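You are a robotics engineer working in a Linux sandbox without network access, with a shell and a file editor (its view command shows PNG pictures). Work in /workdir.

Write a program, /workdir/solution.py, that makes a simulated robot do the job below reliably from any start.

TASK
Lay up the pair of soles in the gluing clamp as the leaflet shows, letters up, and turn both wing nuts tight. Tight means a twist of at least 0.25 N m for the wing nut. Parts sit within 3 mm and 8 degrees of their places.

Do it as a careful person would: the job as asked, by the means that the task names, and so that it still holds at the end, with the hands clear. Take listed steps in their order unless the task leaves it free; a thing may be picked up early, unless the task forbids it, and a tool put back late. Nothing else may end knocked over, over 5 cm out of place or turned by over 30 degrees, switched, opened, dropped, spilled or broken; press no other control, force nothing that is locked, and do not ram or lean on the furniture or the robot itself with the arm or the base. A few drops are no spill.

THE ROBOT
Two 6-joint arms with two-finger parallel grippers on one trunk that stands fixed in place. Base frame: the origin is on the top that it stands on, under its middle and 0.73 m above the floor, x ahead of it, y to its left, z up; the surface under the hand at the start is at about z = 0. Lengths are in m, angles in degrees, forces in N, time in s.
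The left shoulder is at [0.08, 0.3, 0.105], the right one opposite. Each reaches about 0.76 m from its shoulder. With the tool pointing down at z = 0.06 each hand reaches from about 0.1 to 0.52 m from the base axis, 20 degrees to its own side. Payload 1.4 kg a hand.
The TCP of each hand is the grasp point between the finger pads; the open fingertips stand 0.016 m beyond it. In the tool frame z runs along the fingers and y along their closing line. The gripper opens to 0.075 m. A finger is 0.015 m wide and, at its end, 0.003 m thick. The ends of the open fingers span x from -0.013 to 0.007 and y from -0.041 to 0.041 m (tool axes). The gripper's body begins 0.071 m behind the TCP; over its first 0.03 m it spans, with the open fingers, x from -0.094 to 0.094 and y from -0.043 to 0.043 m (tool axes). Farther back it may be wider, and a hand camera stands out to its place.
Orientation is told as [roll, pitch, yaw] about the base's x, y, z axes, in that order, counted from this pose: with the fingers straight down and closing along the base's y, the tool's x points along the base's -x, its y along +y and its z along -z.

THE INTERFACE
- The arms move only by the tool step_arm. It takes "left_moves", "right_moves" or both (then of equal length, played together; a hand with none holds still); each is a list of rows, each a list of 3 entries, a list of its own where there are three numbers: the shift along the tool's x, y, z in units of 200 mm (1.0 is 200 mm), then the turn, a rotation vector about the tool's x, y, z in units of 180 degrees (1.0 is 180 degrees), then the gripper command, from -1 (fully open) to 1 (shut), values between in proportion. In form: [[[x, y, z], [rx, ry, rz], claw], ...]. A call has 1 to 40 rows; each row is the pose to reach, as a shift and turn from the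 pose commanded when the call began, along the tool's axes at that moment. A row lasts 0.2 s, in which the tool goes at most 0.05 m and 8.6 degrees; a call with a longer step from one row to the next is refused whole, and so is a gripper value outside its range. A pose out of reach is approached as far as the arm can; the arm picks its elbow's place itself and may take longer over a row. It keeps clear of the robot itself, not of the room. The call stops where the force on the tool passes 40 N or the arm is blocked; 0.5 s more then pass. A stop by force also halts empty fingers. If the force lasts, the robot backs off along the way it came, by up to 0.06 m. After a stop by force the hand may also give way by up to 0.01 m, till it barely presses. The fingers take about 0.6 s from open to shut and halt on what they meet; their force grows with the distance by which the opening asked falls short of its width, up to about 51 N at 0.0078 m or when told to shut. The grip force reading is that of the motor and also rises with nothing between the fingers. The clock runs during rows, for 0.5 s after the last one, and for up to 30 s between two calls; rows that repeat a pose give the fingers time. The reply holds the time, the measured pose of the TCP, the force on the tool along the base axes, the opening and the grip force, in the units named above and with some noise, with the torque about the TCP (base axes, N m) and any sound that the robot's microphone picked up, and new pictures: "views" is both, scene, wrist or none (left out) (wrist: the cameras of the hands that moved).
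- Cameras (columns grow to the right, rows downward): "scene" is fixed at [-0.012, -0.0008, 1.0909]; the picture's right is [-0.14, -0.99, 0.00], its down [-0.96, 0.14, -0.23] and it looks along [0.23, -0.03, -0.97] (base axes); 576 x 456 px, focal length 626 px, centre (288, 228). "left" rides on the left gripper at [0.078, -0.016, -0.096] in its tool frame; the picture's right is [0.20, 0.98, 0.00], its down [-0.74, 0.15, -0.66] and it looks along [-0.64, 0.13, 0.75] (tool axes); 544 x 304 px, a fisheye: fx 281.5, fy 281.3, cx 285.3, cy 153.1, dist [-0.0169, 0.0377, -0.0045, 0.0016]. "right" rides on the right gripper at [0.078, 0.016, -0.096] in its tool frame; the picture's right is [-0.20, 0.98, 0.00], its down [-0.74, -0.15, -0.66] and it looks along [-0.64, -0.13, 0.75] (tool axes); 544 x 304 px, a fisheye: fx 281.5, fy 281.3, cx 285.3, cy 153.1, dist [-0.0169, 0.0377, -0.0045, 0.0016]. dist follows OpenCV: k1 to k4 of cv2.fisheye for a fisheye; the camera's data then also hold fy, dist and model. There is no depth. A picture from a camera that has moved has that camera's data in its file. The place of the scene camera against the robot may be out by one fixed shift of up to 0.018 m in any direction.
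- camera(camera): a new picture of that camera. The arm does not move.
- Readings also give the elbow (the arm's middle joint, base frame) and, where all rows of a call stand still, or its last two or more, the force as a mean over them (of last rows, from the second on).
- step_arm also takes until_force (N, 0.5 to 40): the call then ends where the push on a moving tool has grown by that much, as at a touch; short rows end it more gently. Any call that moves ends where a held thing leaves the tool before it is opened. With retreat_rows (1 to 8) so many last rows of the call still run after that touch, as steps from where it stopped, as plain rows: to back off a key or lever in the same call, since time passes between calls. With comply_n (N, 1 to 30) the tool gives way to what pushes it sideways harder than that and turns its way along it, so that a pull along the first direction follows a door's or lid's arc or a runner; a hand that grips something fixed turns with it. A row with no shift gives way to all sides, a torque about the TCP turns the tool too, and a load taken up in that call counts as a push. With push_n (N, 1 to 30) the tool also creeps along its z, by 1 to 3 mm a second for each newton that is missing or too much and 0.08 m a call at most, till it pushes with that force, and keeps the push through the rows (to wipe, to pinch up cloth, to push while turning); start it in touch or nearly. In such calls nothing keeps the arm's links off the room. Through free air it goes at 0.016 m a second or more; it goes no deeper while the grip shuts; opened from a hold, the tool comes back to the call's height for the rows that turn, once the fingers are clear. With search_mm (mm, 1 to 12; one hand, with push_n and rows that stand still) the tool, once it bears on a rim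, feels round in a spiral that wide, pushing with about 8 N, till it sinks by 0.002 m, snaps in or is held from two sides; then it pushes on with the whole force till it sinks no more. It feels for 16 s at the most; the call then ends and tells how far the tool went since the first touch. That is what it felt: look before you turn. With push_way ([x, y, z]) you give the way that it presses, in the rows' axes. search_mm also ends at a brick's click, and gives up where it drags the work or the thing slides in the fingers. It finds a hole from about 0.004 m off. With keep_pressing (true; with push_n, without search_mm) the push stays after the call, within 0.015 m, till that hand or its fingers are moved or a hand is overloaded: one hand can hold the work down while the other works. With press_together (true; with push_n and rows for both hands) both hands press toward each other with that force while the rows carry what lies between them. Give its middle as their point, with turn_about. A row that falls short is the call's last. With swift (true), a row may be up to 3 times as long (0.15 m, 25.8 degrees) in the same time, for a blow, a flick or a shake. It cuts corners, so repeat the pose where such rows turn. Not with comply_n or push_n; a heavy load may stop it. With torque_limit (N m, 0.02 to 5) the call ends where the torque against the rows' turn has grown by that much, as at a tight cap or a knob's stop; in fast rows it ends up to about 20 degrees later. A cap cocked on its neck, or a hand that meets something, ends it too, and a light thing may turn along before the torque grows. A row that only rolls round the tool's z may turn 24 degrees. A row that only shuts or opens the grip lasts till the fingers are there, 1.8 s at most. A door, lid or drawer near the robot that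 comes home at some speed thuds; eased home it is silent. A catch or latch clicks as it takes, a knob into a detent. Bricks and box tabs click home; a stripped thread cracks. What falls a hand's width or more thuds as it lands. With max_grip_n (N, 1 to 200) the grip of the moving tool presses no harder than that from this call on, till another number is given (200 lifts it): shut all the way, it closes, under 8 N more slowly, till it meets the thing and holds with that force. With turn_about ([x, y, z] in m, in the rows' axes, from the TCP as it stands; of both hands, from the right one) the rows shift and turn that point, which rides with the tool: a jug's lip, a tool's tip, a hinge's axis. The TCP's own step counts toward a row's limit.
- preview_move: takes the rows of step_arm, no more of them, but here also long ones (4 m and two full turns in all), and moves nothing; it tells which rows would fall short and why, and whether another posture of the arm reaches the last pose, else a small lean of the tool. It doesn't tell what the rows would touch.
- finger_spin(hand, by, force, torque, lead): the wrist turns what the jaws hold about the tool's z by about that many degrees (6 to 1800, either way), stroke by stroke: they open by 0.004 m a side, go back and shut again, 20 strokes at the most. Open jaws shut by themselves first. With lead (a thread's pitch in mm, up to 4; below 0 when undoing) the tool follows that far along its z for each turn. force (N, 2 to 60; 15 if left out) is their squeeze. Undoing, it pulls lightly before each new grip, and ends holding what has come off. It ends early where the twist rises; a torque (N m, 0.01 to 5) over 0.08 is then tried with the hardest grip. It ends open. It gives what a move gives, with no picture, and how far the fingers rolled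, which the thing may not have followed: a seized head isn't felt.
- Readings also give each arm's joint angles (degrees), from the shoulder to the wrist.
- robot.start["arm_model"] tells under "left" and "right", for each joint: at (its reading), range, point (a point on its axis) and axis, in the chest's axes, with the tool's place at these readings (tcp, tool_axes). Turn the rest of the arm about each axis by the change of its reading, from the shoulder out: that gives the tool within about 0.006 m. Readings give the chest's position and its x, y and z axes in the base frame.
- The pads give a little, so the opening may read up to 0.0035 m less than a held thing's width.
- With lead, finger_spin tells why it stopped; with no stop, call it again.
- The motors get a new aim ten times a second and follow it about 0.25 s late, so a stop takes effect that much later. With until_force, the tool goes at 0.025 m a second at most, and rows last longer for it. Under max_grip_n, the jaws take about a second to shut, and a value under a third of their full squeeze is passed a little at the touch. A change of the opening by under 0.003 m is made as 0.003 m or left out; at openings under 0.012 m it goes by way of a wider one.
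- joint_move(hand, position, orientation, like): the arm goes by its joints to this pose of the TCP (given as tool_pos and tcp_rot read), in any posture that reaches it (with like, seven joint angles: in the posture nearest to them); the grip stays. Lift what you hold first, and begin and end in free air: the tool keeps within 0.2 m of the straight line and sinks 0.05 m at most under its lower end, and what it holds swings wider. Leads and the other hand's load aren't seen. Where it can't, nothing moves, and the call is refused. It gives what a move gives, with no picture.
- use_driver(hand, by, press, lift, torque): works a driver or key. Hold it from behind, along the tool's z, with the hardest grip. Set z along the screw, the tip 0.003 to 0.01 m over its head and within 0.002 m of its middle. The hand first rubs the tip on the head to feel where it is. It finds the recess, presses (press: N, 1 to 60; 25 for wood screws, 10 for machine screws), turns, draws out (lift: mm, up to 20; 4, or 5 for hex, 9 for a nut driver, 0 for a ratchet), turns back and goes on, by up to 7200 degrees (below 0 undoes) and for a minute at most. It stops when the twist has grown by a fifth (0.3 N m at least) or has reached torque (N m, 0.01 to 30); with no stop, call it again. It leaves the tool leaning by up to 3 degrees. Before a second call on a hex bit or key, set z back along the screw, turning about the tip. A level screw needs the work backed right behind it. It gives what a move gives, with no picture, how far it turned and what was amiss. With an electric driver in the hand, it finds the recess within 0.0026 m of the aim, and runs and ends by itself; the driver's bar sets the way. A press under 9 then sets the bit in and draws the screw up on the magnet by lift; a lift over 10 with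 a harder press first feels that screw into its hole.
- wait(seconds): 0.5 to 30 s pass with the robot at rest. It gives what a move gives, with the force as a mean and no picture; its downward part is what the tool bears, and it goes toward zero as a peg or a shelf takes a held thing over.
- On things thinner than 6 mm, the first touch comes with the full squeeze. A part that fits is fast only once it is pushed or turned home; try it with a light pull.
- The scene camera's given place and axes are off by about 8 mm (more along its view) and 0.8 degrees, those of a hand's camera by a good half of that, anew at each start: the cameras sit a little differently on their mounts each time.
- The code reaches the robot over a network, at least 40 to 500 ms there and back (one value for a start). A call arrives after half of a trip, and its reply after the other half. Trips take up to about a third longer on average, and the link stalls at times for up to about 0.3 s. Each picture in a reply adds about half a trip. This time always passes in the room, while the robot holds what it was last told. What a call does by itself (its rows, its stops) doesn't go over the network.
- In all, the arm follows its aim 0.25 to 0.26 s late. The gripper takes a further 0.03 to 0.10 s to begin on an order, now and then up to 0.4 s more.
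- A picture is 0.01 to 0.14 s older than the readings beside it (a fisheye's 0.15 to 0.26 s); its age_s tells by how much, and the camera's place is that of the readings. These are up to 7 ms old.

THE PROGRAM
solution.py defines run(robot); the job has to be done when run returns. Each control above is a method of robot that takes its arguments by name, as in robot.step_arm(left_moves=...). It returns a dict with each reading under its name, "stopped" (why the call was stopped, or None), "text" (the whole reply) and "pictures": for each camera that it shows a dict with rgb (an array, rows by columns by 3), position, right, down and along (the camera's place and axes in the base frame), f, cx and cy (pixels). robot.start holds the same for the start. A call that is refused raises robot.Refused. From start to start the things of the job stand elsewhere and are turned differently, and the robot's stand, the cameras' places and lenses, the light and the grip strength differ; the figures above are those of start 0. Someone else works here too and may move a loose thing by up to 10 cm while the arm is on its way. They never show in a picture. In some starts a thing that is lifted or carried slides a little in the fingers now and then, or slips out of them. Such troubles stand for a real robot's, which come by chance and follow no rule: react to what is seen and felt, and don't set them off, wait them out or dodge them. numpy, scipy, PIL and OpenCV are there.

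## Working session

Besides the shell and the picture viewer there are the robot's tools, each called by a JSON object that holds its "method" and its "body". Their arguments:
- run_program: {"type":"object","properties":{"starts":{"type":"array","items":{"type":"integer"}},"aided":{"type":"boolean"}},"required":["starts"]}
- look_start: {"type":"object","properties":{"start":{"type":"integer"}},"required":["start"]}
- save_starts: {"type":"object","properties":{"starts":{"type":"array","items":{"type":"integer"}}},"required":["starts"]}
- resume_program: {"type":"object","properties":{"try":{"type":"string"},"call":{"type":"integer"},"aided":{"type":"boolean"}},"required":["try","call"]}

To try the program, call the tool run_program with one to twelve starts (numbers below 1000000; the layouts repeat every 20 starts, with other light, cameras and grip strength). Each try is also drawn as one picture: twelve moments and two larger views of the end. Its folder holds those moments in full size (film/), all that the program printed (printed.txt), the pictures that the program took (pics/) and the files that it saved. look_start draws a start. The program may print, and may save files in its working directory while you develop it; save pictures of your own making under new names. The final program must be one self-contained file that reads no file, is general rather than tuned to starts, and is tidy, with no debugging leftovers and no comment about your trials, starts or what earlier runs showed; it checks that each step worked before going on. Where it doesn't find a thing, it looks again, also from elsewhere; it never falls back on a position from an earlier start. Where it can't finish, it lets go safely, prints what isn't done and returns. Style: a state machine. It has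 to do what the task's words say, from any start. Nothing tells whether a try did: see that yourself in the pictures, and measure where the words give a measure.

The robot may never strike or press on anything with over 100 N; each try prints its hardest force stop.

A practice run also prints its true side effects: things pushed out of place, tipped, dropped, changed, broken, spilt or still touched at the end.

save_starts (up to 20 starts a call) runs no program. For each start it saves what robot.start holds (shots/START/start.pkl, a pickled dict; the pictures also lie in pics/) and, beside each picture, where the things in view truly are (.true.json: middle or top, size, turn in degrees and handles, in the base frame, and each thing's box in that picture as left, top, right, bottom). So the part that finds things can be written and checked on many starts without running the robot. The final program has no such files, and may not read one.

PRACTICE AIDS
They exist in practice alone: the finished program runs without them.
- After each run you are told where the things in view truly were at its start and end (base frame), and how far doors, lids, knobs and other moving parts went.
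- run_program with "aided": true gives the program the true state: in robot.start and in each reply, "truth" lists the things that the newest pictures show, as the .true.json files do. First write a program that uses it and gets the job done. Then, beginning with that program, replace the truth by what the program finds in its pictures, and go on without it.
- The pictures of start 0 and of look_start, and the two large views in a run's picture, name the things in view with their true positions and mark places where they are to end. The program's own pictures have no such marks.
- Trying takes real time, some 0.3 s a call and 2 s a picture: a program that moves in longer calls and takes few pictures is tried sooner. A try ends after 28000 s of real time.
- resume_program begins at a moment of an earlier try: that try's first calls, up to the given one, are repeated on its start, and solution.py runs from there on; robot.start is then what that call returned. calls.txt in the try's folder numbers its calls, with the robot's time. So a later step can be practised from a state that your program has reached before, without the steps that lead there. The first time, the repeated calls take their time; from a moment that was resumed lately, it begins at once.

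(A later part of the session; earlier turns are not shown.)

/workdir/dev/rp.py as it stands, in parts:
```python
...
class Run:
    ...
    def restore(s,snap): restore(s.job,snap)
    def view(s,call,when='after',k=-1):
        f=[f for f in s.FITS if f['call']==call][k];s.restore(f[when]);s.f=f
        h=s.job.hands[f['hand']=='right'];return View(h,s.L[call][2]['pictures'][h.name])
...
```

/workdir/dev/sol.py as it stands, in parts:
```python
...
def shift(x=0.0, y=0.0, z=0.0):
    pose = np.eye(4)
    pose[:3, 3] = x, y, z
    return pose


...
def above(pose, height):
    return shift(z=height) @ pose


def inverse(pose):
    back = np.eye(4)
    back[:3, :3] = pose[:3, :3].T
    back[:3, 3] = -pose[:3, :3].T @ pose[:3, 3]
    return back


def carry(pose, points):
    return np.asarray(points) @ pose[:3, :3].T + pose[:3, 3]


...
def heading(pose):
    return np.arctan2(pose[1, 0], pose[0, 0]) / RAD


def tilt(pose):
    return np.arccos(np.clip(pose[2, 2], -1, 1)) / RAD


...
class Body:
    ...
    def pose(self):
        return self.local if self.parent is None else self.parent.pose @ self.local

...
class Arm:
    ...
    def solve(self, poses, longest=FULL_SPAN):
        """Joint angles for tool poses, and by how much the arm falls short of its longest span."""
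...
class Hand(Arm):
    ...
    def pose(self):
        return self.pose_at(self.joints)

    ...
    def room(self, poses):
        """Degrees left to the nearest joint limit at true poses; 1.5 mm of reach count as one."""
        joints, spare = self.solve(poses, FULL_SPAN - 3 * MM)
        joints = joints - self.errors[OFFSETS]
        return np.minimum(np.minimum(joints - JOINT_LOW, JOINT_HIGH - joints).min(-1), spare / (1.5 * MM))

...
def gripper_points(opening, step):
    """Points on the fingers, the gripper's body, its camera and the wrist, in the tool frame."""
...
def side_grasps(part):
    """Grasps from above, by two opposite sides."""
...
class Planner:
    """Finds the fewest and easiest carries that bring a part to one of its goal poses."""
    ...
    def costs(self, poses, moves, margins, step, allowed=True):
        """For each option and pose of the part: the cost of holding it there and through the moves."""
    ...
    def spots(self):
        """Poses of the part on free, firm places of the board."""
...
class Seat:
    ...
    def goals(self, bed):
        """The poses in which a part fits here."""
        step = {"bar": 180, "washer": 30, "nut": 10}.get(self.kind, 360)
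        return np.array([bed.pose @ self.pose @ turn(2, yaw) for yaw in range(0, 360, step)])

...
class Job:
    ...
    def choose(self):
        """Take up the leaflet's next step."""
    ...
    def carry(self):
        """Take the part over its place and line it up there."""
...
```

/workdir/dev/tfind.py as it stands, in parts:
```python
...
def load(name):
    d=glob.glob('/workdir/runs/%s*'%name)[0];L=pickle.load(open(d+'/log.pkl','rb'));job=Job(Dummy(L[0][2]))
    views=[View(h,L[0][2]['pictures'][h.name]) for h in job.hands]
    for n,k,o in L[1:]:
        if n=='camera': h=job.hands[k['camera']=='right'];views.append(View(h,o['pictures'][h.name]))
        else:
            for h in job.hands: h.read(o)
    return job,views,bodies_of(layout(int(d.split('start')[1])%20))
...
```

```bash
cd /workdir/dev; export OMP_NUM_THREADS=1 OPENBLAS_NUM_THREADS=1; cat > t201.py <<'E'
from rp import *
r=Run('030_start201');j=r.job
for call in (137,142,155,160):
    v=r.view(call);j.choose();h=j.hands[0];p=j.part
    goal=j.seat.goals(j.bed)[0]
    if p.parent is h:
        T=goal@inverse(p.local)
    else: T=goal@[g for g in side_grasps(p) if abs(tilt(g.pose@DOWN)-30)<1 and abs(g.pose[0,3]+.032)<.001 and abs(heading(g.pose@DOWN))<10][0].pose
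    print(call,p.name,h.room(T),h.room(above(T,j.seat.rise)),h.solve(T,FULL_SPAN-.003),h.errors[:6])
    if p.parent is h: print('lowest',carry(inverse(p.local),gripper_points(h.width,.004))[:,2].min())
restore(j,pickle.load(open(r.dir+'/steps.pkl','rb'))[132]);j.choose()
P=Planner(j.options,j.filter,j.board,j.part);S=P.spots();print(len(S));print(fmt(j.board.pose),fmt(j.bed.pose),BOARD_SIZE,BATTEN_X,BATTEN_Y)
tk=P.costs(S,[shift(z=.02)],[(.01,np.inf)],.014)
n=len(j.options)//2
for s,a,b in zip(S,tk[:n].min(0),tk[n:].min(0)): print(fmt(s),a,b)
E
python3 t201.py | head -90; ls ../runs/030_start201
```

```text
137 right midsole 12.362819476160876 3.2404295814094652 (array([ 70.94 ,  52.613,  46.992,  66.76 , 116.897,  61.941]), np.float64(0.018544229214241315)) [ 1.765 -0.447 -0.815 -2.785  0.231 -2.108]
142 right midsole 8.92739275712336 -0.09256856863067615 (array([ 71.406,  54.953,  42.722,  71.126, 118.585,  68.463]), np.float64(0.013391089135685041)) [ 1.761 -0.456 -0.813 -2.785  0.219 -2.126]
lowest 0.0011606189771064153
155 right midsole 12.31968445085115 3.2003872927228727 (array([ 70.887,  52.645,  46.942,  66.692, 116.851,  61.788]), np.float64(0.018479526676276725)) [ 1.596 -0.23  -1.04  -2.822  0.106 -2.383]
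160 right midsole 7.929447437003079 -1.0494481889924412 (array([ 71.245,  55.723,  41.361,  71.848, 117.798,  67.441]), np.float64(0.011894171155504618)) [ 1.592 -0.241 -1.04  -2.82   0.096 -2.396]
lowest 0.00034548253336569995
17
(348.4 -122.1 -0.7 | yaw -0.9 tilt 0.0) (300.4 -123.0 10.7 | yaw -1.0 tilt 0.1) [0.33 0.88] [-0.099 -0.003] [-0.371 -0.273 -0.175  0.175  0.273  0.371]
(294.4 -482.7 16.4 | yaw -0.9 tilt 0.0) inf 0.0
(294.4 -482.7 16.4 | yaw 179.1 tilt 0.0) inf 0.5
(297.2 -302.0 16.4 | yaw -0.9 tilt 0.0) inf 0.0
(297.2 -302.0 16.4 | yaw 179.1 tilt 0.0) inf 0.5
(305.6 240.0 16.4 | yaw -0.9 tilt 0.0) 0.0 inf
(305.6 240.0 16.4 | yaw 179.1 tilt 0.0) 0.5 inf
(417.8 -329.7 9.3 | yaw 89.1 tilt 0.0) inf 0.0
(417.8 -329.7 9.3 | yaw 119.1 tilt 0.0) inf 0.5
(417.8 -329.7 9.3 | yaw -60.9 tilt 0.0) inf 0.0
(425.4 160.7 9.3 | yaw 119.1 tilt 0.0) 0.5 inf
(425.4 160.7 9.3 | yaw -60.9 tilt 0.0) 0.0 inf
(291.7 -492.2 16.4 | yaw -0.9 tilt 0.0) inf 0.0
(291.7 -492.2 16.4 | yaw 179.1 tilt 0.0) inf 0.5
(294.7 -296.3 16.4 | yaw -0.9 tilt 0.0) inf 0.0
(294.7 -296.3 16.4 | yaw 179.1 tilt 0.0) inf 0.5
(303.1 249.7 16.4 | yaw -0.9 tilt 0.0) 0.0 inf
(303.1 249.7 16.4 | yaw 179.1 tilt 0.0) 0.5 inf
calls.txt
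film
film.png
fits.pkl
log.pkl
pics
printed.txt
solution.py
steps.pkl
trace.txt
```

```bash
cd /workdir; cat src/a_shapes.py
```

```text
"""Lay up a pair of soles in the gluing clamp and tighten both wing nuts.

The hand cameras see everything. Known shapes of the parts are matched to the
pictures, and one Kalman filter keeps the parts' poses together with the
errors of the arms and of the camera mounts. A state machine takes the parts
in the leaflet's order and checks each step before it goes on.
Lengths are in metres and angles in degrees.
"""
import itertools

import cv2
import numpy as np
from scipy.interpolate import CubicSpline
from scipy.ndimage import gaussian_filter1d
from scipy.spatial.transform import Rotation

MM = 1e-3
RAD = np.pi / 180


# ---------------------------------------------------------------- frames

def turn(axis, degrees):
    """A 4 x 4 turn about axis 0, 1 or 2."""
    i, j = (axis + 1) % 3, (axis + 2) % 3
    pose = np.eye(4)
    pose[i, i] = pose[j, j] = np.cos(degrees * RAD)
    pose[j, i] = np.sin(degrees * RAD)
    pose[i, j] = -pose[j, i]
    return pose


def shift(x=0.0, y=0.0, z=0.0):
    pose = np.eye(4)
    pose[:3, 3] = x, y, z
    return pose


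def flat(x, y, z, yaw):
    return shift(x, y, z) @ turn(2, yaw)


def above(pose, height):
    return shift(z=height) @ pose


def inverse(pose):
    back = np.eye(4)
    back[:3, :3] = pose[:3, :3].T
    back[:3, 3] = -pose[:3, :3].T @ pose[:3, 3]
    return back


def carry(pose, points):
    return np.asarray(points) @ pose[:3, :3].T + pose[:3, 3]


def carry_all(poses, points):
    """The same points in each of many frames."""
    return points @ poses[:, :3, :3].transpose(0, 2, 1) + poses[:, None, :3, 3]


def nudged(pose, step):
    """The pose shifted by step[:3] and turned about its origin by step[3:]."""
    moved = shift(*(pose[:3, 3] + step[:3]))
    moved[:3, :3] = cv2.Rodrigues(np.asarray(step[3:], float) * RAD)[0] @ pose[:3, :3]
    return moved


def between(start, end):
    """The step with which nudged() takes start to end."""
    spin = Rotation.from_matrix(end[:3, :3] @ start[:3, :3].T).as_rotvec(degrees=True)
    return np.r_[end[:3, 3] - start[:3, 3], spin]


def heading(pose):
    return np.arctan2(pose[1, 0], pose[0, 0]) / RAD


def tilt(pose):
    return np.arccos(np.clip(pose[2, 2], -1, 1)) / RAD


def wrap(degrees, period=360):
    return (degrees + period / 2) % period - period / 2


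def dot(first, second):
    return np.einsum("...i,...i->...", first, second)


def length(vectors):
    return np.sqrt(dot(vectors, vectors))


def unit(vectors):
    return vectors / (length(vectors)[..., None] + 1e-12)


def twists(axes, point):
    """World twists of shifts along the axes and of turns about them at a point."""
    columns = np.zeros((6, 6))
    columns[:3, :3] = axes
    columns[:3, 3:] = np.cross(point, axes.T).T * RAD
    columns[3:, 3:] = axes * RAD
    return columns


# ---------------------------------------------------------------- shapes

# Colour of an upward face and how much its brightness varies.
COLOURS = {
    "mat": ((33, 60, 62), 0.18), "table": ((100, 78, 50), 0.22),
    "steel": ((90, 94, 93), 0.2), "metal": ((85, 87, 85), 0.7),
    "black": ((36, 36, 36), 0.22), "white": ((140, 140, 134), 0.18),
    "pink": ((130, 62, 86), 0.18), "wood": ((118, 90, 53), 0.18),
    "red": ((105, 40, 35), 0.18), "paper": ((130, 130, 125), 0.6),
    "zinc": ((82, 85, 84), 0.35), "mirror": ((38, 58, 60), 0.3),
}

TABLE_Z, BOARD_Z, BATTEN_Z = 0.0, 10 * MM, 17 * MM
BOARD_SIZE = np.array([330, 880]) * MM
PLATE, PIN_TOP, STUD_TOP = 8 * MM, 47 * MM, 78 * MM
STUD_X, SOLE_Y, GROOVE_DEPTH = 42 * MM, 51.8 * MM, 3 * MM
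THICKNESS = {"outsole": 8 * MM, "midsole": 10 * MM, "footbed": 8 * MM, "pad": 17 * MM,
             "bar": 10 * MM, "washer": 8 * MM, "nut": 11 * MM}
SOLES, FOAM = ("outsole", "midsole", "footbed", "pad"), ("midsole", "footbed")
PINS = np.array([(77, 19.5), (61, 78), (-77, 33.5), (-77, 73.5)]) * MM
LEFT_SOLE = np.array([
    (82.9, -16.1), (82.5, -7.3), (79.3, 1.1), (74.5, 8.6), (68.7, 15.4), (61.9, 21.2),
    (54.2, 25.8), (46.0, 29.3), (37.4, 31.6), (28.6, 33.0), (19.6, 33.3), (10.7, 32.9),
    (1.8, 31.9), (-7.0, 30.6), (-15.9, 29.3), (-24.8, 28.3), (-33.6, 27.3), (-42.6, 26.7),
    (-51.5, 26.4), (-60.4, 25.3), (-68.9, 22.6), (-76.0, 17.3), (-80.8, 9.8), (-82.5, 1.1),
    (-80.4, -7.6), (-75.1, -14.7), (-67.5, -19.4), (-58.9, -21.5), (-50.0, -21.7), (-41.0, -21.0),
    (-32.2, -19.8), (-23.3, -18.9), (-14.4, -18.7), (-5.5, -19.7), (3.2, -21.7), (11.8, -24.3),
    (20.3, -27.1), (28.8, -29.8), (37.5, -31.9), (46.3, -33.0), (55.3, -33.4), (64.2, -32.6),
    (72.7, -29.9), (79.5, -24.3),
]) * MM
WING = np.array([(7, 1), (16, 4), (24, 12), (24.5, 19), (21, 23), (15, 22.5), (7, 10)]) * MM
HUB_RADIUS, HUB_TOP, LEAD_IN = 8.5 * MM, THICKNESS["nut"], 5.2 * MM
BATTEN_X = np.array([-99, -3]) * MM
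BATTEN_Y = np.array([-371, -273, -175, 175, 273, 371]) * MM


def sole_outline(side, count=64):
    """Anticlockwise outline with the toe toward +x; side is 1 for left, -1 for right."""
    ring = np.vstack([LEFT_SOLE, LEFT_SOLE[:1]])
    run = np.r_[0, np.cumsum(length(np.diff(ring, axis=0)))]
    points = CubicSpline(run, ring, bc_type="periodic")(np.arange(count) * run[-1] / count)
    return (points * [1, side])[::side]


def circle(radius, middle=(0, 0), count=20):
    angles = np.arange(count) * 2 * np.pi / count
    return np.c_[np.cos(angles), np.sin(angles)] * radius / np.cos(np.pi / count) + middle


def oblong(size, corner=0.5 * MM):
    angles = np.linspace(0, 90, 5 if corner > MM else 2)
    arcs = [np.c_[np.cos((angles + 90 * k) * RAD), np.sin((angles + 90 * k) * RAD)] * corner
            + (np.divide(size, 2) - corner) * signs
            for k, signs in enumerate([(1, 1), (-1, 1), (-1, -1), (1, -1)])]
    return np.vstack(arcs)


def slab(ring, low, high):
    """The part of an outline between two values of x."""
    kept = []
    for a, b in zip(ring, np.roll(ring, -1, axis=0)):
        if low <= a[0] <= high:
            kept.append(a)
        kept += [a + (b - a) * (x - a[0]) / (b[0] - a[0]) for x in (low, high)
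                 if (a[0] - x) * (b[0] - x) < 0]
    return np.array(kept)


def spread(ring, step):
    """Points about `step` apart on a closed outline, with their directions."""
    sides = np.roll(ring, -1, axis=0) - ring
    counts = np.round(length(sides) / step).astype(int)
    counts[(counts == 0) & (length(sides) > 1.2 * MM)] = 1
    points = [a + side * (k + 0.5) / n for a, side, n in zip(ring, sides, counts) for k in range(n)]
    return np.array(points), np.repeat(unit(sides), counts, axis=0)


class Prism:
    """An outline, with holes running clockwise, drawn out along z."""

    def __init__(self, rings, low, high, colour, place=None, step=5 * MM):
        self.rings, self.low, self.high, self.colour = rings, low, high, colour
        self.place = np.eye(4) if place is None else place
        self.corners = np.vstack(rings)
        self.sides = np.vstack([np.roll(r, -1, axis=0) - r for r in rings])
        self.before = np.vstack([r - np.roll(r, 1, axis=0) for r in rings])
        self.points, self.ways = map(np.vstack, zip(*(spread(r, step) for r in rings)))
        self.box = np.array([[*self.corners.min(0), low], [*self.corners.max(0), high]])

    def edges(self, eye):
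        """Points and directions of the edges that may show from the eye."""
        def facing(points, ways):
            return ways[:, 1] * (eye[0] - points[:, 0]) > ways[:, 0] * (eye[1] - points[:, 1])

        walls = facing(self.points, self.ways)
        points, ways = [], []
        faces = [(self.high, walls | (eye[2] > self.high)), (self.low, walls | (eye[2] < self.low))]
        for z, shown in faces[:1 + (self.high - self.low > MM)]:
            points.append(np.c_[self.points[shown], np.full(shown.sum(), z)])
            ways.append(np.c_[self.ways[shown], np.zeros(shown.sum())])
        rims = self.corners[facing(self.corners, self.sides) != facing(self.corners, self.before)]
        for z in np.arange(self.low + 3 * MM, self.high - 2 * MM, 4 * MM):
            points.append(np.c_[rims, np.full(len(rims), z)])
            ways.append(np.tile([0, 0, 1.0], (len(rims), 1)))
        return np.vstack(points), np.vstack(ways)

    def hit(self, eye, rays):
        """Indices of the rays that meet the prism, their range, and whether on a wall."""
        low, high = (self.box - eye)[..., None] / np.where(np.abs(rays) < 1e-9, 1e-9, rays).T.copy()
        enter, leave = np.minimum(low, high), np.maximum(low, high)
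        near = np.flatnonzero(np.maximum(enter.max(0), 0) < leave.min(0))
        if not len(near):
            return near, np.zeros(0), np.zeros(0, bool)
        rays, enter, leave = rays[near], enter[2, near, None], leave[2, near, None]
        offset = self.corners - eye[:2]
        cross = rays[:, :1] * self.sides[:, 1] - rays[:, 1:2] * self.sides[:, 0] + 1e-15
        share = (offset[:, 0] * rays[:, 1:2] - offset[:, 1] * rays[:, :1]) / cross
        reach = (offset[:, 0] * self.sides[:, 1] - offset[:, 1] * self.sides[:, 0]) / cross
        reach = np.where((share >= 0) & (share < 1), reach, np.inf)
        on_face = (reach < enter).sum(1) % 2 == 1
        walls = np.where((reach >= np.maximum(enter, 0)) & (reach < leave), reach, np.inf)
        return near, np.where(on_face, enter[:, 0], walls.min(1, initial=np.inf)), ~on_face

    def samples(self, step):
        """Points on both faces, about `step` apart."""
        rim = spread(self.rings[0], step)[0] if len(self.rings[0]) < 20 else self.rings[0]
        inner = np.vstack([rim.mean(0) + scale * (rim - rim.mean(0)) for scale in (1, 0.75, 0.45)])
        return np.vstack([np.c_[inner, np.full(len(inner), self.low)], np.c_[rim, np.full(len(rim), self.high)]])


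def build(kind, side, squash=1.0):
    """The prisms of a thing, whose origin is the middle of its underside; foam narrows in a grip."""
    if kind == "board":
        return [Prism([oblong(BOARD_SIZE - 10 * MM)], BOARD_Z - 0.01 * MM, BOARD_Z, "mat", step=12 * MM),
                Prism([oblong(BOARD_SIZE)], 0, BOARD_Z - 0.01 * MM, "table", step=1)] + [
            Prism([oblong((8 * MM, 44 * MM)) + (x, y)], BOARD_Z, BATTEN_Z, "wood")
            for x in BATTEN_X for y in BATTEN_Y]
    if kind == "bed":
        pins = [Prism([circle(3 * MM, pin * [1, y], 12)], PLATE, PIN_TOP - 3 * MM, "metal")
                for pin in PINS for y in (1, -1)]
        studs = [Prism([circle(4 * MM, (x, 0), 16)], PLATE, STUD_TOP - 0.5 * MM, "metal")
                 for x in (STUD_X, -STUD_X)]
        return [Prism([oblong((0.2, 0.2), 8 * MM)], 0, PLATE, "steel", step=4 * MM)] + pins + studs
    if kind == "nut":
        hub = Prism([circle(HUB_RADIUS), circle(4 * MM, count=12)[::-1]], 0, HUB_TOP, "zinc", step=2 * MM)
        return [hub] + [Prism([WING], -1.7 * MM, 1.7 * MM, "zinc", place=turn(2, yaw) @ turn(0, 90),
                              step=2 * MM) for yaw in (0, 180)]
    high = THICKNESS[kind]
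    hole = circle(4.5 * MM, count=16)[::-1]
    if kind == "washer":
        return [Prism([circle(11 * MM, count=32), hole], 0, high, "white", step=2 * MM)]
    if kind == "bar":
        return [Prism([oblong((169.4 * MM, 19.9 * MM)), hole], 0, high, "red", step=3 * MM)]
    ring = sole_outline(side) * [1, squash]
    if kind == "pad":
        inner, outer = STUD_X - 10.5 * MM, STUD_X + 10.5 * MM
        return [Prism([ring], 0, high - GROOVE_DEPTH, "wood")] + [
            Prism([slab(ring, *span)], high - GROOVE_DEPTH, high, "wood")
            for span in ((-1, -outer), (-inner, inner), (outer, 1))]
    return [Prism([ring], 0, high, {"outsole": "black", "midsole": "white", "footbed": "pink"}[kind])]


def resting(kind, fallen):
    """The ways in which a thing may lie; after a fall it may also lean on something or stand on its edge."""
    lying = shift(z=HUB_RADIUS) @ turn(0, 90) @ shift(z=-HUB_TOP)
    ways = [np.eye(4)] + [lying @ turn(2, roll) for roll in (0, -14, 14) if kind == "nut"]
    rolls = range(-120, 121, 30) if kind in SOLES else (30, 60, 90)
    return np.array(ways + [turn(0, roll) for roll in rolls if fallen])


class Body:
    """A thing with a pose in the frame of its parent: the room, the bed or a hand."""

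    def __init__(self, name, kind, side=0):
        self.name, self.kind, self.side = name, kind, side
        self.prisms = build(kind, side)
        self.points = np.vstack([carry(prism.place, prism.samples(6 * MM)) for prism in self.prisms])
        self.long = np.ptp(self.points) > 0.1
        self.parent = self.local = self.slot = None

    @property
    def known(self):
        return self.local is not None and (self.parent is None or self.parent.known)

    @property
    def pose(self):
        return self.local if self.parent is None else self.parent.pose @ self.local

    def motion(self, size):
        """The body's world twist for each entry of the filter's state."""
        columns = np.zeros((6, size)) if self.parent is None else self.parent.motion(size)
        axes = np.eye(3) if self.parent is None else self.parent.pose[:3, :3]
        columns[:, self.slot] = twists(axes, self.pose[:3, 3])
        return columns

    def solids(self, pose=None):
        pose = self.pose if pose is None else pose
        return [(prism, pose @ prism.place) for prism in self.prisms]
```

```bash
cd /workdir; cat src/d_find.py src/c_vision.py
```

```text
# ---------------------------------------------------------------- finding things

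def likeness(pixels, colour, variation):
    return np.exp(-(misfit(pixels, np.asarray(colour, np.float32), variation) / 5.5) ** 2)


def evidence(view, colour, solids, screens):
    """How much each pixel speaks for or against a thing of this colour, and its weight.

    A pixel that the known solids explain counts little, and one on a screen not at all.
    Also returns places where the thing may be, with their odds.
    """
    image, camera, size = view.image, view.camera, tuple(view.size)
    grid = np.mgrid[1.5:size[1]:4, 1.5:size[0]:4][::-1].transpose(1, 2, 0)
    rays = view.rays(camera, grid.reshape(-1, 2))
    solids = screens + solids
    found, walls, ranges = cast(solids, camera[:3, 3], rays)

    def enlarged(values, spread=1):
        values = cv2.dilate(np.float32(values).reshape(grid.shape[:2]), np.ones((spread, spread)))
        return cv2.resize(values, size)

    shade, variation = COLOURS[colour]
    wanted = np.maximum(likeness(image, shade, variation), 0.75 * likeness(image, np.multiply(shade, 0.6), variation))
    some = wanted > 0.1
    explained = np.zeros(some.sum())
    looks, which = np.unique(np.c_[face_colours(solids)][2 * found + walls], axis=0, return_inverse=True)
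    for index, look in enumerate(looks):
        region = enlarged(which == index, 3)[some]
        explained = np.maximum(explained, region * likeness(image[some], look[:3], look[3]))
    wanted[some] *= 1 - 0.8 * explained
    speaks = 2 * wanted - 1
    hidden = enlarged((found >= 0) & (found < len(screens)), 3)
    weight = view.clear() * (1 - hidden) * enlarged(np.minimum(0.25 / ranges, 1.3) ** 4)
    odds = pick_up(np.float32(np.maximum(speaks, 0) * weight), grid).ravel() * ranges ** 2 * (ranges < 0.5)
    places = camera[:3, 3] + rays * ranges[:, None]
    return np.float32(np.dstack([speaks * weight, weight])), places[odds > 0], odds[odds > 0]


class Finder:
    """Looks for a body by its colour and outline in several views at once."""

    ZONE = np.array([(0.05, -0.72), (0.6, 0.72)])

    def __init__(self, estimate, views, colour, screens=()):
        self.filter, self.random, self.views = estimate, estimate.random, views
        solids = estimate.solids(screens)[len(estimate.furniture):]
        screens = estimate.furniture + [solid for body in screens for solid in body.solids()]
        self.maps, places, odds = zip(*(evidence(view, colour, solids, screens) for view in views))
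        self.cameras = [view.camera for view in views]
        self.places = np.vstack(places)[:, :2]
        self.odds = np.concatenate(odds) * ((self.places > self.ZONE[0]) & (self.places < self.ZONE[1])).all(1)
        self.relief = Relief(estimate.solids([hand.held for hand in estimate.hands]))

    def middle(self):
        """The pose of the smallest oblong round all that has the colour, or None."""
        places = self.places[self.odds > 0.004]
        if len(places) < 500:
            return None
        turns = [turn(2, yaw) for yaw in np.arange(-30, 30, 0.5)]
        boxes = np.array([np.percentile(places @ pose[:2, :2], (0.1, 99.9), axis=0) for pose in turns])
        best = np.ptp(boxes, axis=1).prod(1).argmin()
        return turns[best] @ shift(*boxes[best].mean(0))

    def ranked(self, body, pose):
        """The views that show the body at this pose, the best first."""
        points = carry(pose, body.points)
        shown = np.array([pick_up(clues, view.project(camera, points))[:, 1].mean()
                          for view, camera, clues in zip(self.views, self.cameras, self.maps)])
        return [self.views[index] for index in np.argsort(-shown) if shown[index] > 0.2 * shown.max()]

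    @staticmethod
    def probes(body):
        """Points inside and outside the body's outline, on its lower and its upper face."""
        size = np.ptp(body.points)
        gap, rings = 1.5 * MM + 0.008 * size, []
        for prism in body.prisms[:3 if body.kind == "nut" else 1]:
            rim, ways = spread(prism.rings[0], 4 * MM + 0.05 * size * body.long)
            kept = slice(0, None, 1 + len(rim) // 60)
            rim, out = rim[kept], gap * ways[kept, ::-1] * [1, -1]
            far = np.arange(len(rim))[:, None] % 3 == 0
            inner, outer = np.where(far, 0.3 * rim.mean(0) + 0.7 * rim, rim - out), rim + out + 2 * far * out
            rings.append([carry(prism.place, np.c_[ring, np.full(len(rim), z)])
                          for ring in (inner, outer) for z in (prism.low, prism.high)])
        return np.concatenate(rings, axis=1)

    def scores(self, poses, probes):
        """Up to 1: how well the inside shows the colour, and the outside does not."""
        points = carry_all(poses, probes.reshape(-1, 3)).astype(np.float32)
        total = np.zeros(points.shape[:2] + (2,), np.float32)
        for view, camera, clues in zip(self.views, self.cameras, self.maps):
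            near = length(poses[:, :2, 3] - carry(camera, (0, 0, 0.2))[:2]) < 0.2 + np.ptp(probes) / 2
            if near.any():
                total[near] += pick_up(clues, view.project(np.float32(camera), points[near]))
        speaks = (total[..., 0] / (total[..., 1] + 0.1)).reshape(len(poses), 4, -1)
        return (speaks[:, :2].mean(1) - speaks[:, 2:].min(1)).mean(1) / 2

    def candidates(self, body, lean=0.0):
        """Distinct pairs of score and pose, the best first, from random draws that climb."""
        probes, size, rests = self.probes(body), np.ptp(body.points), resting(body.kind, lean > 0)
        draws, climbers, children = (2500, 24, 20) if body.long else (6000, 72, 14)
        if lean:
            draws, climbers = 10000, 72

        def judged(spots, rest):
            poses = np.tile(np.eye(4), (len(spots), 1, 1))
            poses[:, :3, :3] = Rotation.from_euler("zxy", spots[:, 2:], degrees=True).as_matrix()
            poses[:, :2, 3] = spots[:, :2]
            poses = poses @ rests[rest]
            poses[:, 2, 3] -= self.relief.gap(poses, body.points, 0)
            return self.scores(poses, probes), poses

        if self.odds.sum() == 0:
            return []
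        cells = np.unique(np.round(self.places / (size / 2)) @ [1, 1000], return_inverse=True)[1]
        odds = self.odds / np.sqrt(np.bincount(cells, self.odds)[cells] + 1e-9)
        rest, yaws = self.random.integers(len(rests), size=draws), self.random.uniform(0, 360, draws)
        spots = np.c_[self.random.choice(self.places, draws, p=odds / odds.sum()), yaws,
                      self.random.normal(0, lean, (draws, 2))]
        offsets = 0.7 * carry_all(rests[rest], self.random.choice(body.points, (draws, 1)))[:, 0]
        spots[:, :2] -= Rotation.from_euler("z", yaws, degrees=True).apply(offsets)[:, :2]
        order = np.argsort(-judged(spots, rest)[0])[:1500]
        alike = (rest[order, None] == rest[order]) | (lean == 0)
        crowd = np.tril(alike & (length(spots[order, None, :2] - spots[order, :2]) < 0.03)).sum(1)
        best = order[np.argsort(crowd > 7, kind="stable")[:climbers]]
        spots, rest = spots[best], rest[best]
        for scale in 0.72 ** np.arange(9):
            steps = self.random.normal(0, scale, (climbers, children, 5)) * (np.arange(children) > 0)[:, None]
            tried = (spots[:, None] + steps * [*[3 * MM + 0.04 * size] * 2, 10 if body.long else 30, lean, lean])
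            scores, poses = judged(tried.reshape(-1, 5), rest.repeat(children))
            best = scores.reshape(climbers, -1).argmax(1) + children * np.arange(climbers)
            spots = tried.reshape(-1, 5)[best]
        found = []
        for index in best[np.argsort(-scores[best])]:
            if all(apart(body, poses[index], pose) for _, pose in found):
                found.append((scores[index], poses[index]))
        return found

    def support(self, body, parent, pose, lean):
        """Put the body at a pose and fit it to the best views; returns the share of edges that fit."""
        fits = []
        self.filter.put(body, parent, pose, doubt(2.5, 0.3 + lean, 0.2 + lean, 3 if body.long else 10))
        for view in self.ranked(body, pose)[:3]:
            self.filter.loosen(body, doubt(1.5, 0.2, 0.1, 0.5))
            view.edges = None
            self.filter.observe(view, [body], 0.35)
            fits += [] if view.edges is None else list(view.edges.fits)
            if len(fits) > 20 and np.mean(fits) < 0.35:
                break
        return sum(fits) / (len(fits) + 5)

    def settle(self, bodies, parent, lean, scout):
        """Of the scout's candidates for these bodies, place the one that the views support best."""
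        start, best = self.filter.state(), (0.0, None, None)
        found = [(score, body, pose) for body in {body.side: body for body in bodies}.values()
                 for score, pose in scout.candidates(body, lean)[:24 if body.kind == "nut" else 5]]
        twins = [twin.pose for twin in self.filter.bodies if twin.known and twin.kind == bodies[0].kind]
        for score, body, pose in sorted(found, key=lambda entry: -entry[0]):
            if score > max(0.15, best[0] - 0.9) and all(length((pose - twin)[:2, 3]) > 18 * MM for twin in twins):
                share = self.support(body, parent, pose, lean or 5 * (tilt(pose) > 30))
                if share > 0.6 and share + score > best[0]:
                    best = share + score, body, self.filter.state()
                self.filter.restore(start)
        if best[1] is not None:
            self.filter.restore(best[2])
        return best[1]


def apart(body, first, second):
    """Whether a body takes up clearly different room in two poses."""
    ours, theirs = carry(first, body.points[::3]), carry(second, body.points)
    return length(ours[:, None] - theirs).min(1).max() > 5 * MM


# ---------------------------------------------------------------- pictures

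class View:
    """One picture of a hand camera, with the readings that go with it."""

    def __init__(self, hand, picture):
        self.hand, self.joints, self.width = hand, hand.joints, hand.width
        self.focal = np.array([picture["f"], picture["fy"]])
        self.centre = np.array([picture["cx"], picture["cy"]])
        self.bend = np.r_[picture["dist"][::-1], 1]
        self.raw = cv2.GaussianBlur(picture["rgb"].astype(np.float32), (0, 0), 0.6)
        self.size = np.array(self.raw.shape[1::-1])
        self.anchor = self.local = self.edges = None
        self.shows_clamp = False
        if hand.gain is None:
            self.balance()

    def balance(self):
        """Take the camera's brightness and colour cast from the teal mat."""
        red, green, blue = self.raw.transpose(2, 0, 1)
        teal = (green > 1.4 * red) & (blue > 1.3 * red) & (green > 20)
        if teal.sum() > 10000:
            self.hand.gain = np.float32(np.median(self.raw[teal], axis=0) / COLOURS["mat"][0])

    @property
    def image(self):
        return self.raw if self.hand.gain is None else self.raw / self.hand.gain

    @property
    def camera(self):
        return self.hand.camera_at(self.joints) if self.anchor is None else self.anchor.pose @ self.local

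    def motion(self, size):
        return self.hand.camera_motion(size) if self.anchor is None else self.anchor.motion(size)

    def fix(self, anchor):
        """Tie the camera's present pose to a body, for use after the hand has moved on."""
        self.anchor, self.local = anchor, inverse(anchor.pose) @ self.camera

    def project(self, camera, points):
        local = (points - camera[:3, 3]) @ camera[:3, :3]
        across = length(local[..., :2]) + 1e-12
        angle = np.arctan2(across, local[..., 2])
        radius = angle * np.polyval(self.bend, np.minimum(angle ** 2, 2.2))
        return local[..., :2] * (radius / across)[..., None] * self.focal + self.centre

    def rays(self, camera, pixels):
        plane = (pixels - self.centre) / self.focal
        radius = angle = length(plane) + 1e-12
        for _ in range(5):
            angle = radius / np.polyval(self.bend, angle ** 2)
        return np.c_[plane * (np.sin(angle) / radius)[:, None], np.cos(angle)] @ camera[:3, :3].T

    def fingers(self):
        """The rims of both fingers in the tool frame."""
        return [(FINGER + [0, self.width / 2, 0]) * [1, y, 1] for y in (1, -1)]

    def clear(self, margin=4):
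        """A mask of the pixels that the gripper leaves free."""
        camera = nudged(self.hand.mount, self.hand.errors[MOUNT])
        hidden = np.zeros(self.size[::-1], np.uint8)
        for rim in self.fingers():
            for piece in (rim[corners] for corners in FINGER_PIECES):
                chords = np.vstack([np.linspace(a, b, 6) for a, b in itertools.combinations(piece, 2)])
                cv2.fillConvexPoly(hidden, cv2.convexHull(np.int32(np.round(self.project(camera, chords)))), 1)
        hidden[int(0.85 * self.size[1]):] = 1
        hidden = cv2.dilate(hidden, cv2.getStructuringElement(cv2.MORPH_ELLIPSE, (2 * margin + 1,) * 2))
        return np.pad(1 - hidden[3:-3, 3:-3], 3).astype(np.float32)


def pick_up(image, pixels):
    """The image's values at sub-pixel places; nought outside it."""
    places = np.float32(pixels).reshape(len(pixels), -1, 2)
    values = cv2.remap(image, places, None, cv2.INTER_LINEAR)
    return values.reshape(pixels.shape[:-1] + image.shape[2:])


def misfit(pixels, colour, variation):
    """Squared distance of pixels from a colour that may be lit or shaded."""
    scale = np.maximum(dot(pixels, colour) / dot(colour, colour), 0.02)
    tint = length(pixels - scale[..., None] * colour) / (2.5 + 0.06 * length(pixels))
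    light = np.log(scale) / variation
    return tint ** 2 + np.where(light < 0, 0.6 * light, light) ** 2


def cast(solids, eye, rays):
    """For each ray: the first solid that it meets (-1 for the table), whether on a wall, and the range."""
    ranges = np.where(rays[:, 2] < -0.05, (TABLE_Z - eye[2]) / np.minimum(rays[:, 2], -0.05), 9.0)
    found, walls = np.full(len(rays), -1), np.zeros(len(rays), bool)
    for index, (prism, pose) in enumerate(solids):
        near, reach, wall = prism.hit(carry(inverse(pose), eye), rays @ pose[:3, :3])
        first = reach < ranges[near]
        near = near[first]
        ranges[near], found[near], walls[near] = reach[first], index, wall[first]
    return found, walls, ranges


def face_colours(solids):
    """Colour and variation of the faces (even rows) and walls (odd rows); the table comes last."""
    looks = []
    for prism, pose in solids:
        colour, variation = COLOURS[prism.colour]
        if prism.colour == "zinc":
            looks += [COLOURS["zinc"], COLOURS["mirror"]][::1 if abs(pose[2, 2]) > 0.7 else -1]
        elif abs(pose[2, 2]) < 0.9:
            looks += [(np.multiply(colour, 0.75), variation + 0.15)] * 2
        else:
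            looks += [(colour, variation), (np.multiply(colour, 0.6), variation + 0.15)]
    colours, variation = zip(*looks, COLOURS["table"], COLOURS["table"])
    return np.array(colours, float), np.array(variation)


class Edges:
    """Model edges that show in a view, and how well the picture fits across each of them."""

    STEP = 0.5

    def __init__(self, view, camera, points, ways):
        self.view, self.camera, self.points = view, camera, points
        self.pixels = view.project(camera, points)
        self.along = unit(view.project(camera, points + 1e-4 * ways) - self.pixels)
        self.across = self.along[:, ::-1] * [1, -1]
        self.owner = np.zeros(len(points), int)
        self.line = np.zeros(len(points), bool)

    def keep(self, mask):
        for name, value in vars(self).items():
            if name not in ("view", "camera"):
                setattr(self, name, value[mask])

    def gradient(self):
        """Pixels that each edge moves across itself for a world twist of its point."""
        slope = np.stack([((self.view.project(self.camera, self.points + 1e-5 * axis) - self.pixels)
                           * self.across).sum(1) for axis in np.eye(3)], axis=1) / 1e-5
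        return np.c_[slope, np.cross(self.points, slope)]

    def profiles(self, reach):
        offsets = np.arange(-reach - 2.5, reach + 2.6, self.STEP)
        middle = self.pixels[:, None] + offsets[:, None] * self.across[:, None]
        image = self.view.image
        return sum(pick_up(image, middle + k * self.along[:, None]) for k in (-1.5, 0, 1.5)) / 3

    def match(self, reach):
        """Score each offset within reach (pixels) and mark the peaks."""
        def at(pixels):
            first = int(round((pixels + 2.5) / self.STEP))
            return profile[:, first:first + count]

        profile, count = self.profiles(reach), int(round(2 * reach / self.STEP)) + 1
        self.offsets = np.linspace(-reach, reach, count)
        strength = ((at(1) + at(1.5) - at(-1) - at(-1.5)) * self.contrast[:, None]).sum(2) / 2
        for side, colour, variation in zip((-2.5, 2.5), self.colours.transpose(1, 0, 2), self.variation.T):
            fit = np.exp(-misfit(at(side), colour[:, None], variation[:, None]) / 12)
            likeness = fit if side < 0 else (0.35 + 0.65 * likeness) * (0.35 + 0.65 * fit)
        before, middle, after = (at(k)[self.line].mean(2) for k in (-2.5, 0, 2.5))
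        strength[self.line] = (middle - (before + after) / 2) / 22
        likeness[self.line] *= np.abs(before - after) < 22 * strength[self.line]
        curve = np.pad(strength, ((0, 0), (1, 1)), constant_values=9)
        left, right = curve[:, :-2] - strength, curve[:, 2:] - strength
        self.score = np.clip(strength / 0.6, 0, 1) * likeness
        self.score *= (left < 0) & (right <= 0) & (self.score > 0.22)
        self.peaks = self.offsets + self.STEP * np.clip((left - right) / (2 * (left + right) - 1e-9), -1, 1)

    def nearest(self, guess, sigma):
        """The likeliest peak near each guessed offset, and its weight."""
        weights = self.score / (1 + ((self.peaks - guess[:, None]) / sigma) ** 2) ** 2
        rows, best = np.arange(len(guess)), weights.argmax(1)
        return self.peaks[rows, best], weights[rows, best]


def body_edges(view, bodies, others):
    """The clean edges of the bodies: unhidden, and between two faces that look different."""
    camera = view.camera
    eye = camera[:3, 3]
    solids, parts = [], []
    for owner, body in enumerate(bodies):
        first = len(solids)
        for prism, pose in body.solids():
            points, ways = prism.edges(carry(inverse(pose), eye))
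            parts.append((carry(pose, points), ways @ pose[:3, :3].T, [(owner, len(solids), 0)] * len(points)))
            solids.append((prism, pose))
        for side in (1, -1) if body.kind == "bed" else ():
            points, ways = spread(sole_outline(side) + [0, side * SOLE_Y], 5 * MM)
            pose = solids[first][1]
            parts.append((carry(pose, np.c_[points, np.full(len(points), PLATE)]), ways @ pose[:3, :2].T,
                          [(owner, first, 1)] * len(points)))
    solids += others
    edges = Edges(view, camera, np.vstack([p[0] for p in parts]), np.vstack([p[1] for p in parts]))
    edges.owner, edges.solid, line = np.array([tag for p in parts for tag in p[2]]).T
    edges.line = line > 0
    edges.keep((pick_up(view.clear(), edges.pixels) > 0.99) & (length(edges.points - eye) < 0.45))

    probes = edges.pixels[:, None] + np.array([-2.4, -0.7, 0.7, 2.4])[:, None] * edges.across[:, None]
    found, walls, ranges = (a.reshape(-1, 4) for a in cast(solids, eye, view.rays(camera, probes.reshape(-1, 2))))
    faces = 2 * found + walls
    colours, variation = face_colours(solids)
    edges.colours, edges.variation = colours[faces[:, 1:3]], variation[faces[:, 1:3]]
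    own = (found[:, 1:3] == edges.solid[:, None]) & (ranges[:, 1:3] > length(edges.points - eye)[:, None] - 8 * MM)
    clean = (faces[:, 0] == faces[:, 1]) & (faces[:, 2] == faces[:, 3]) & own.any(1)

    shades = edges.colours * edges.variation[..., None]
    noise = 2.5 + 0.03 * length(edges.colours).sum(1)
    scatter = np.einsum("nsi,nsj->nij", shades, shades) + noise[:, None, None] ** 2 * np.eye(3)
    step = edges.colours[:, 1] - edges.colours[:, 0]
    way = np.linalg.solve(scatter, step[..., None])[..., 0]
    distinct = (way * step).sum(1)
    edges.contrast = way / (distinct[:, None] + 1e-9)
    edges.keep(clean & np.where(edges.line, own.all(1), distinct > 1.2))
    return edges


def finger_edges(view):
    """The outlines of the open fingers, dark against whatever lies behind them."""
    pose, points, ways = view.hand.pose, [], []
    for rim, sense in zip(view.fingers(), (1, -1)):
        for corner, count in ((0, 14), (1, 3), (2, 1), (3, 7), (4, 12)):
            points.append(np.linspace(rim[corner], rim[corner + 1], count + 2)[1:-1])
            ways.append(np.tile(sense * unit(rim[corner + 1] - rim[corner]), (count, 1)))
    edges = Edges(view, view.camera, carry(pose, np.vstack(points)), np.vstack(ways) @ pose[:3, :3].T)
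    count = len(edges.points)
    edges.colours = np.tile(np.array([COLOURS["black"][0], COLOURS["steel"][0]], float), (count, 1, 1))
    edges.variation = np.tile([0.5, 2.0], (count, 1))
    edges.contrast = np.full((count, 3), 1 / 90)
    return edges


# ---------------------------------------------------------------- the filter

def doubt(across, up, lean, yaw):
    """Standard deviations of a pose, from millimetres and degrees."""
    return np.array([across * MM, across * MM, up * MM, lean, lean, yaw])


class Filter:
    """Errors of both hands and poses of all bodies, with their joint covariance."""

    def __init__(self, hands, bodies):
        self.hands, self.bodies, self.size = hands, bodies, 0
        for member, size in [(hand, len(HAND_SIGMA)) for hand in hands] + [(body, 6) for body in bodies]:
            member.slot = slice(self.size, self.size + size)
            self.size += size
        self.covariance = np.zeros((self.size, self.size))
        self.random = np.random.default_rng(0)
        self.furniture = []
        for hand in hands:
            self.forget(hand, HAND_SIGMA)

    def forget(self, member, sigmas):
        self.covariance[member.slot] = self.covariance[:, member.slot] = 0
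        self.loosen(member, sigmas)

    def loosen(self, member, sigmas):
        self.covariance[member.slot, member.slot] += np.diag(np.square(sigmas))

    def put(self, body, parent, pose, sigmas):
        """Believe that a body has this world pose and rides with the parent."""
        body.parent = parent
        body.local = pose if parent is None else inverse(parent.pose) @ pose
        self.forget(body, sigmas)

    def travelled(self, hand, degrees):
        """What is known of a joint's play fades as the joint moves."""
        play = np.arange(self.size)[hand.slot][PLAY]
        kept = 0.9 * np.exp(-np.abs(degrees) / 15)
        hand.errors[PLAY] *= kept
        self.covariance[play] *= kept[:, None]
        self.covariance[:, play] *= kept
        self.covariance[play, play] += (1 - kept ** 2) * PLAY_SIGMA ** 2

    def state(self):
        return ([hand.errors.copy() for hand in self.hands], [body.local for body in self.bodies],
                self.covariance.copy())

    def restore(self, state, change=None):
        change = np.zeros(self.size) if change is None else change
        for hand, errors in zip(self.hands, state[0]):
            hand.errors = errors + change[hand.slot]
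        for body, local in zip(self.bodies, state[1]):
            body.local = None if local is None else nudged(local, change[body.slot])
        self.covariance = state[2].copy()

    def solids(self, without=()):
        return self.furniture + [solid for body in self.bodies if body.known and body not in without
                                 for solid in body.solids()]

    def suggest(self, view, body, pose, noise):
        """Take in that a view shows the body at this pose."""
        rows = np.linalg.solve(twists(np.eye(3), pose[:3, 3]), body.motion(self.size) - view.motion(self.size))
        gain = np.linalg.solve(rows @ self.covariance @ rows.T + noise, rows @ self.covariance).T
        self.restore(self.state(), gain @ between(body.pose, pose))
        self.covariance -= gain @ rows @ self.covariance

    def observe(self, view, bodies, needed=0.5):
        """Fit the bodies to the newest view; the first of them leads the wide search.

        Returns the share of the edges that fit. Below `needed` nothing is changed.
        """
        return self.fit(view, bodies, lambda: body_edges(view, bodies, self.solids(bodies)), needed)

    def observe_fingers(self, view):
        return self.fit(view, [view.hand], lambda: finger_edges(view), 0.5)

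    def fit(self, view, members, find_edges, needed):
        start, change, spreads = self.state(), np.zeros(self.size), self.covariance
        for stage in range(3):
            edges = find_edges()
            if len(edges.points) < 10:
                self.restore(start)
                return 0.0
            slope = edges.gradient()
            motions = np.array([m.motion(self.size) for m in members]) - view.motion(self.size)
            rows = np.einsum("ni,nij->nj", slope, motions[edges.owner])
            origin, reach = change, 3
            if stage == 0:
                reach = int(np.clip(3 * np.percentile(((rows @ spreads) * rows).sum(1), 80) ** 0.5 + 2, 4, 22))
            edges.match(reach if stage != 1 else 4)
            if reach > 4:
                lead = motions[0] @ spreads @ motions[0].T + 1e-14 * np.eye(6)
                change = spreads @ motions[0].T @ np.linalg.solve(lead, self.search(edges, slope, lead))
            counts = np.bincount(edges.owner)[edges.owner]
            for sigma in (3, 2, 1.5, 1) if stage == 0 else (1.5, 1, 1):
                offsets, weights = edges.nearest(rows @ (change - origin), sigma)
                weighted = rows.T * weights / (0.4 ** 2 * (1 + counts / 30))
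                gain = np.linalg.solve(np.eye(self.size) + spreads @ weighted @ rows, spreads)
                change = gain @ weighted @ (offsets + rows @ origin)
            self.restore(start, change)
        guess = rows @ (change - origin)
        offsets, weights = edges.nearest(guess, 1)
        edges.fits = (weights > 0) & (np.abs(offsets - guess) < 1)
        view.edges = edges
        if edges.fits.mean() < needed:
            self.restore(start)
        else:
            self.covariance = (gain + gain.T) / 2
        return edges.fits.mean()

    def search(self, edges, slope, covariance):
        """The likely twist that lays most edges on peaks, by shrinking random draws."""
        best, root, rows = np.zeros(6), np.linalg.cholesky(covariance), np.arange(len(slope))[:, None]
        scale = 1.0
        for blur in (2.5, 2.0, 1.5, 1.0, 1.0):
            smooth = gaussian_filter1d(edges.score, blur / edges.STEP, axis=1, mode="constant") * blur
            smooth = np.pad(np.minimum(smooth, 0.25), ((0, 0), (1, 1)))
            draws = best[:, None] + scale * self.random.standard_normal((6, 2500 if scale == 1 else 700))
            draws[:, 0] = best
            cells = np.round((slope @ root @ draws - edges.offsets[0]) / edges.STEP).astype(int) + 1
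            scores = smooth[rows, np.clip(cells, 0, smooth.shape[1] - 1)].mean(0) - 0.001 * (draws ** 2).sum(0)
            best, scale = draws[:, scores.argmax()], scale * 0.55
        return root @ best
```

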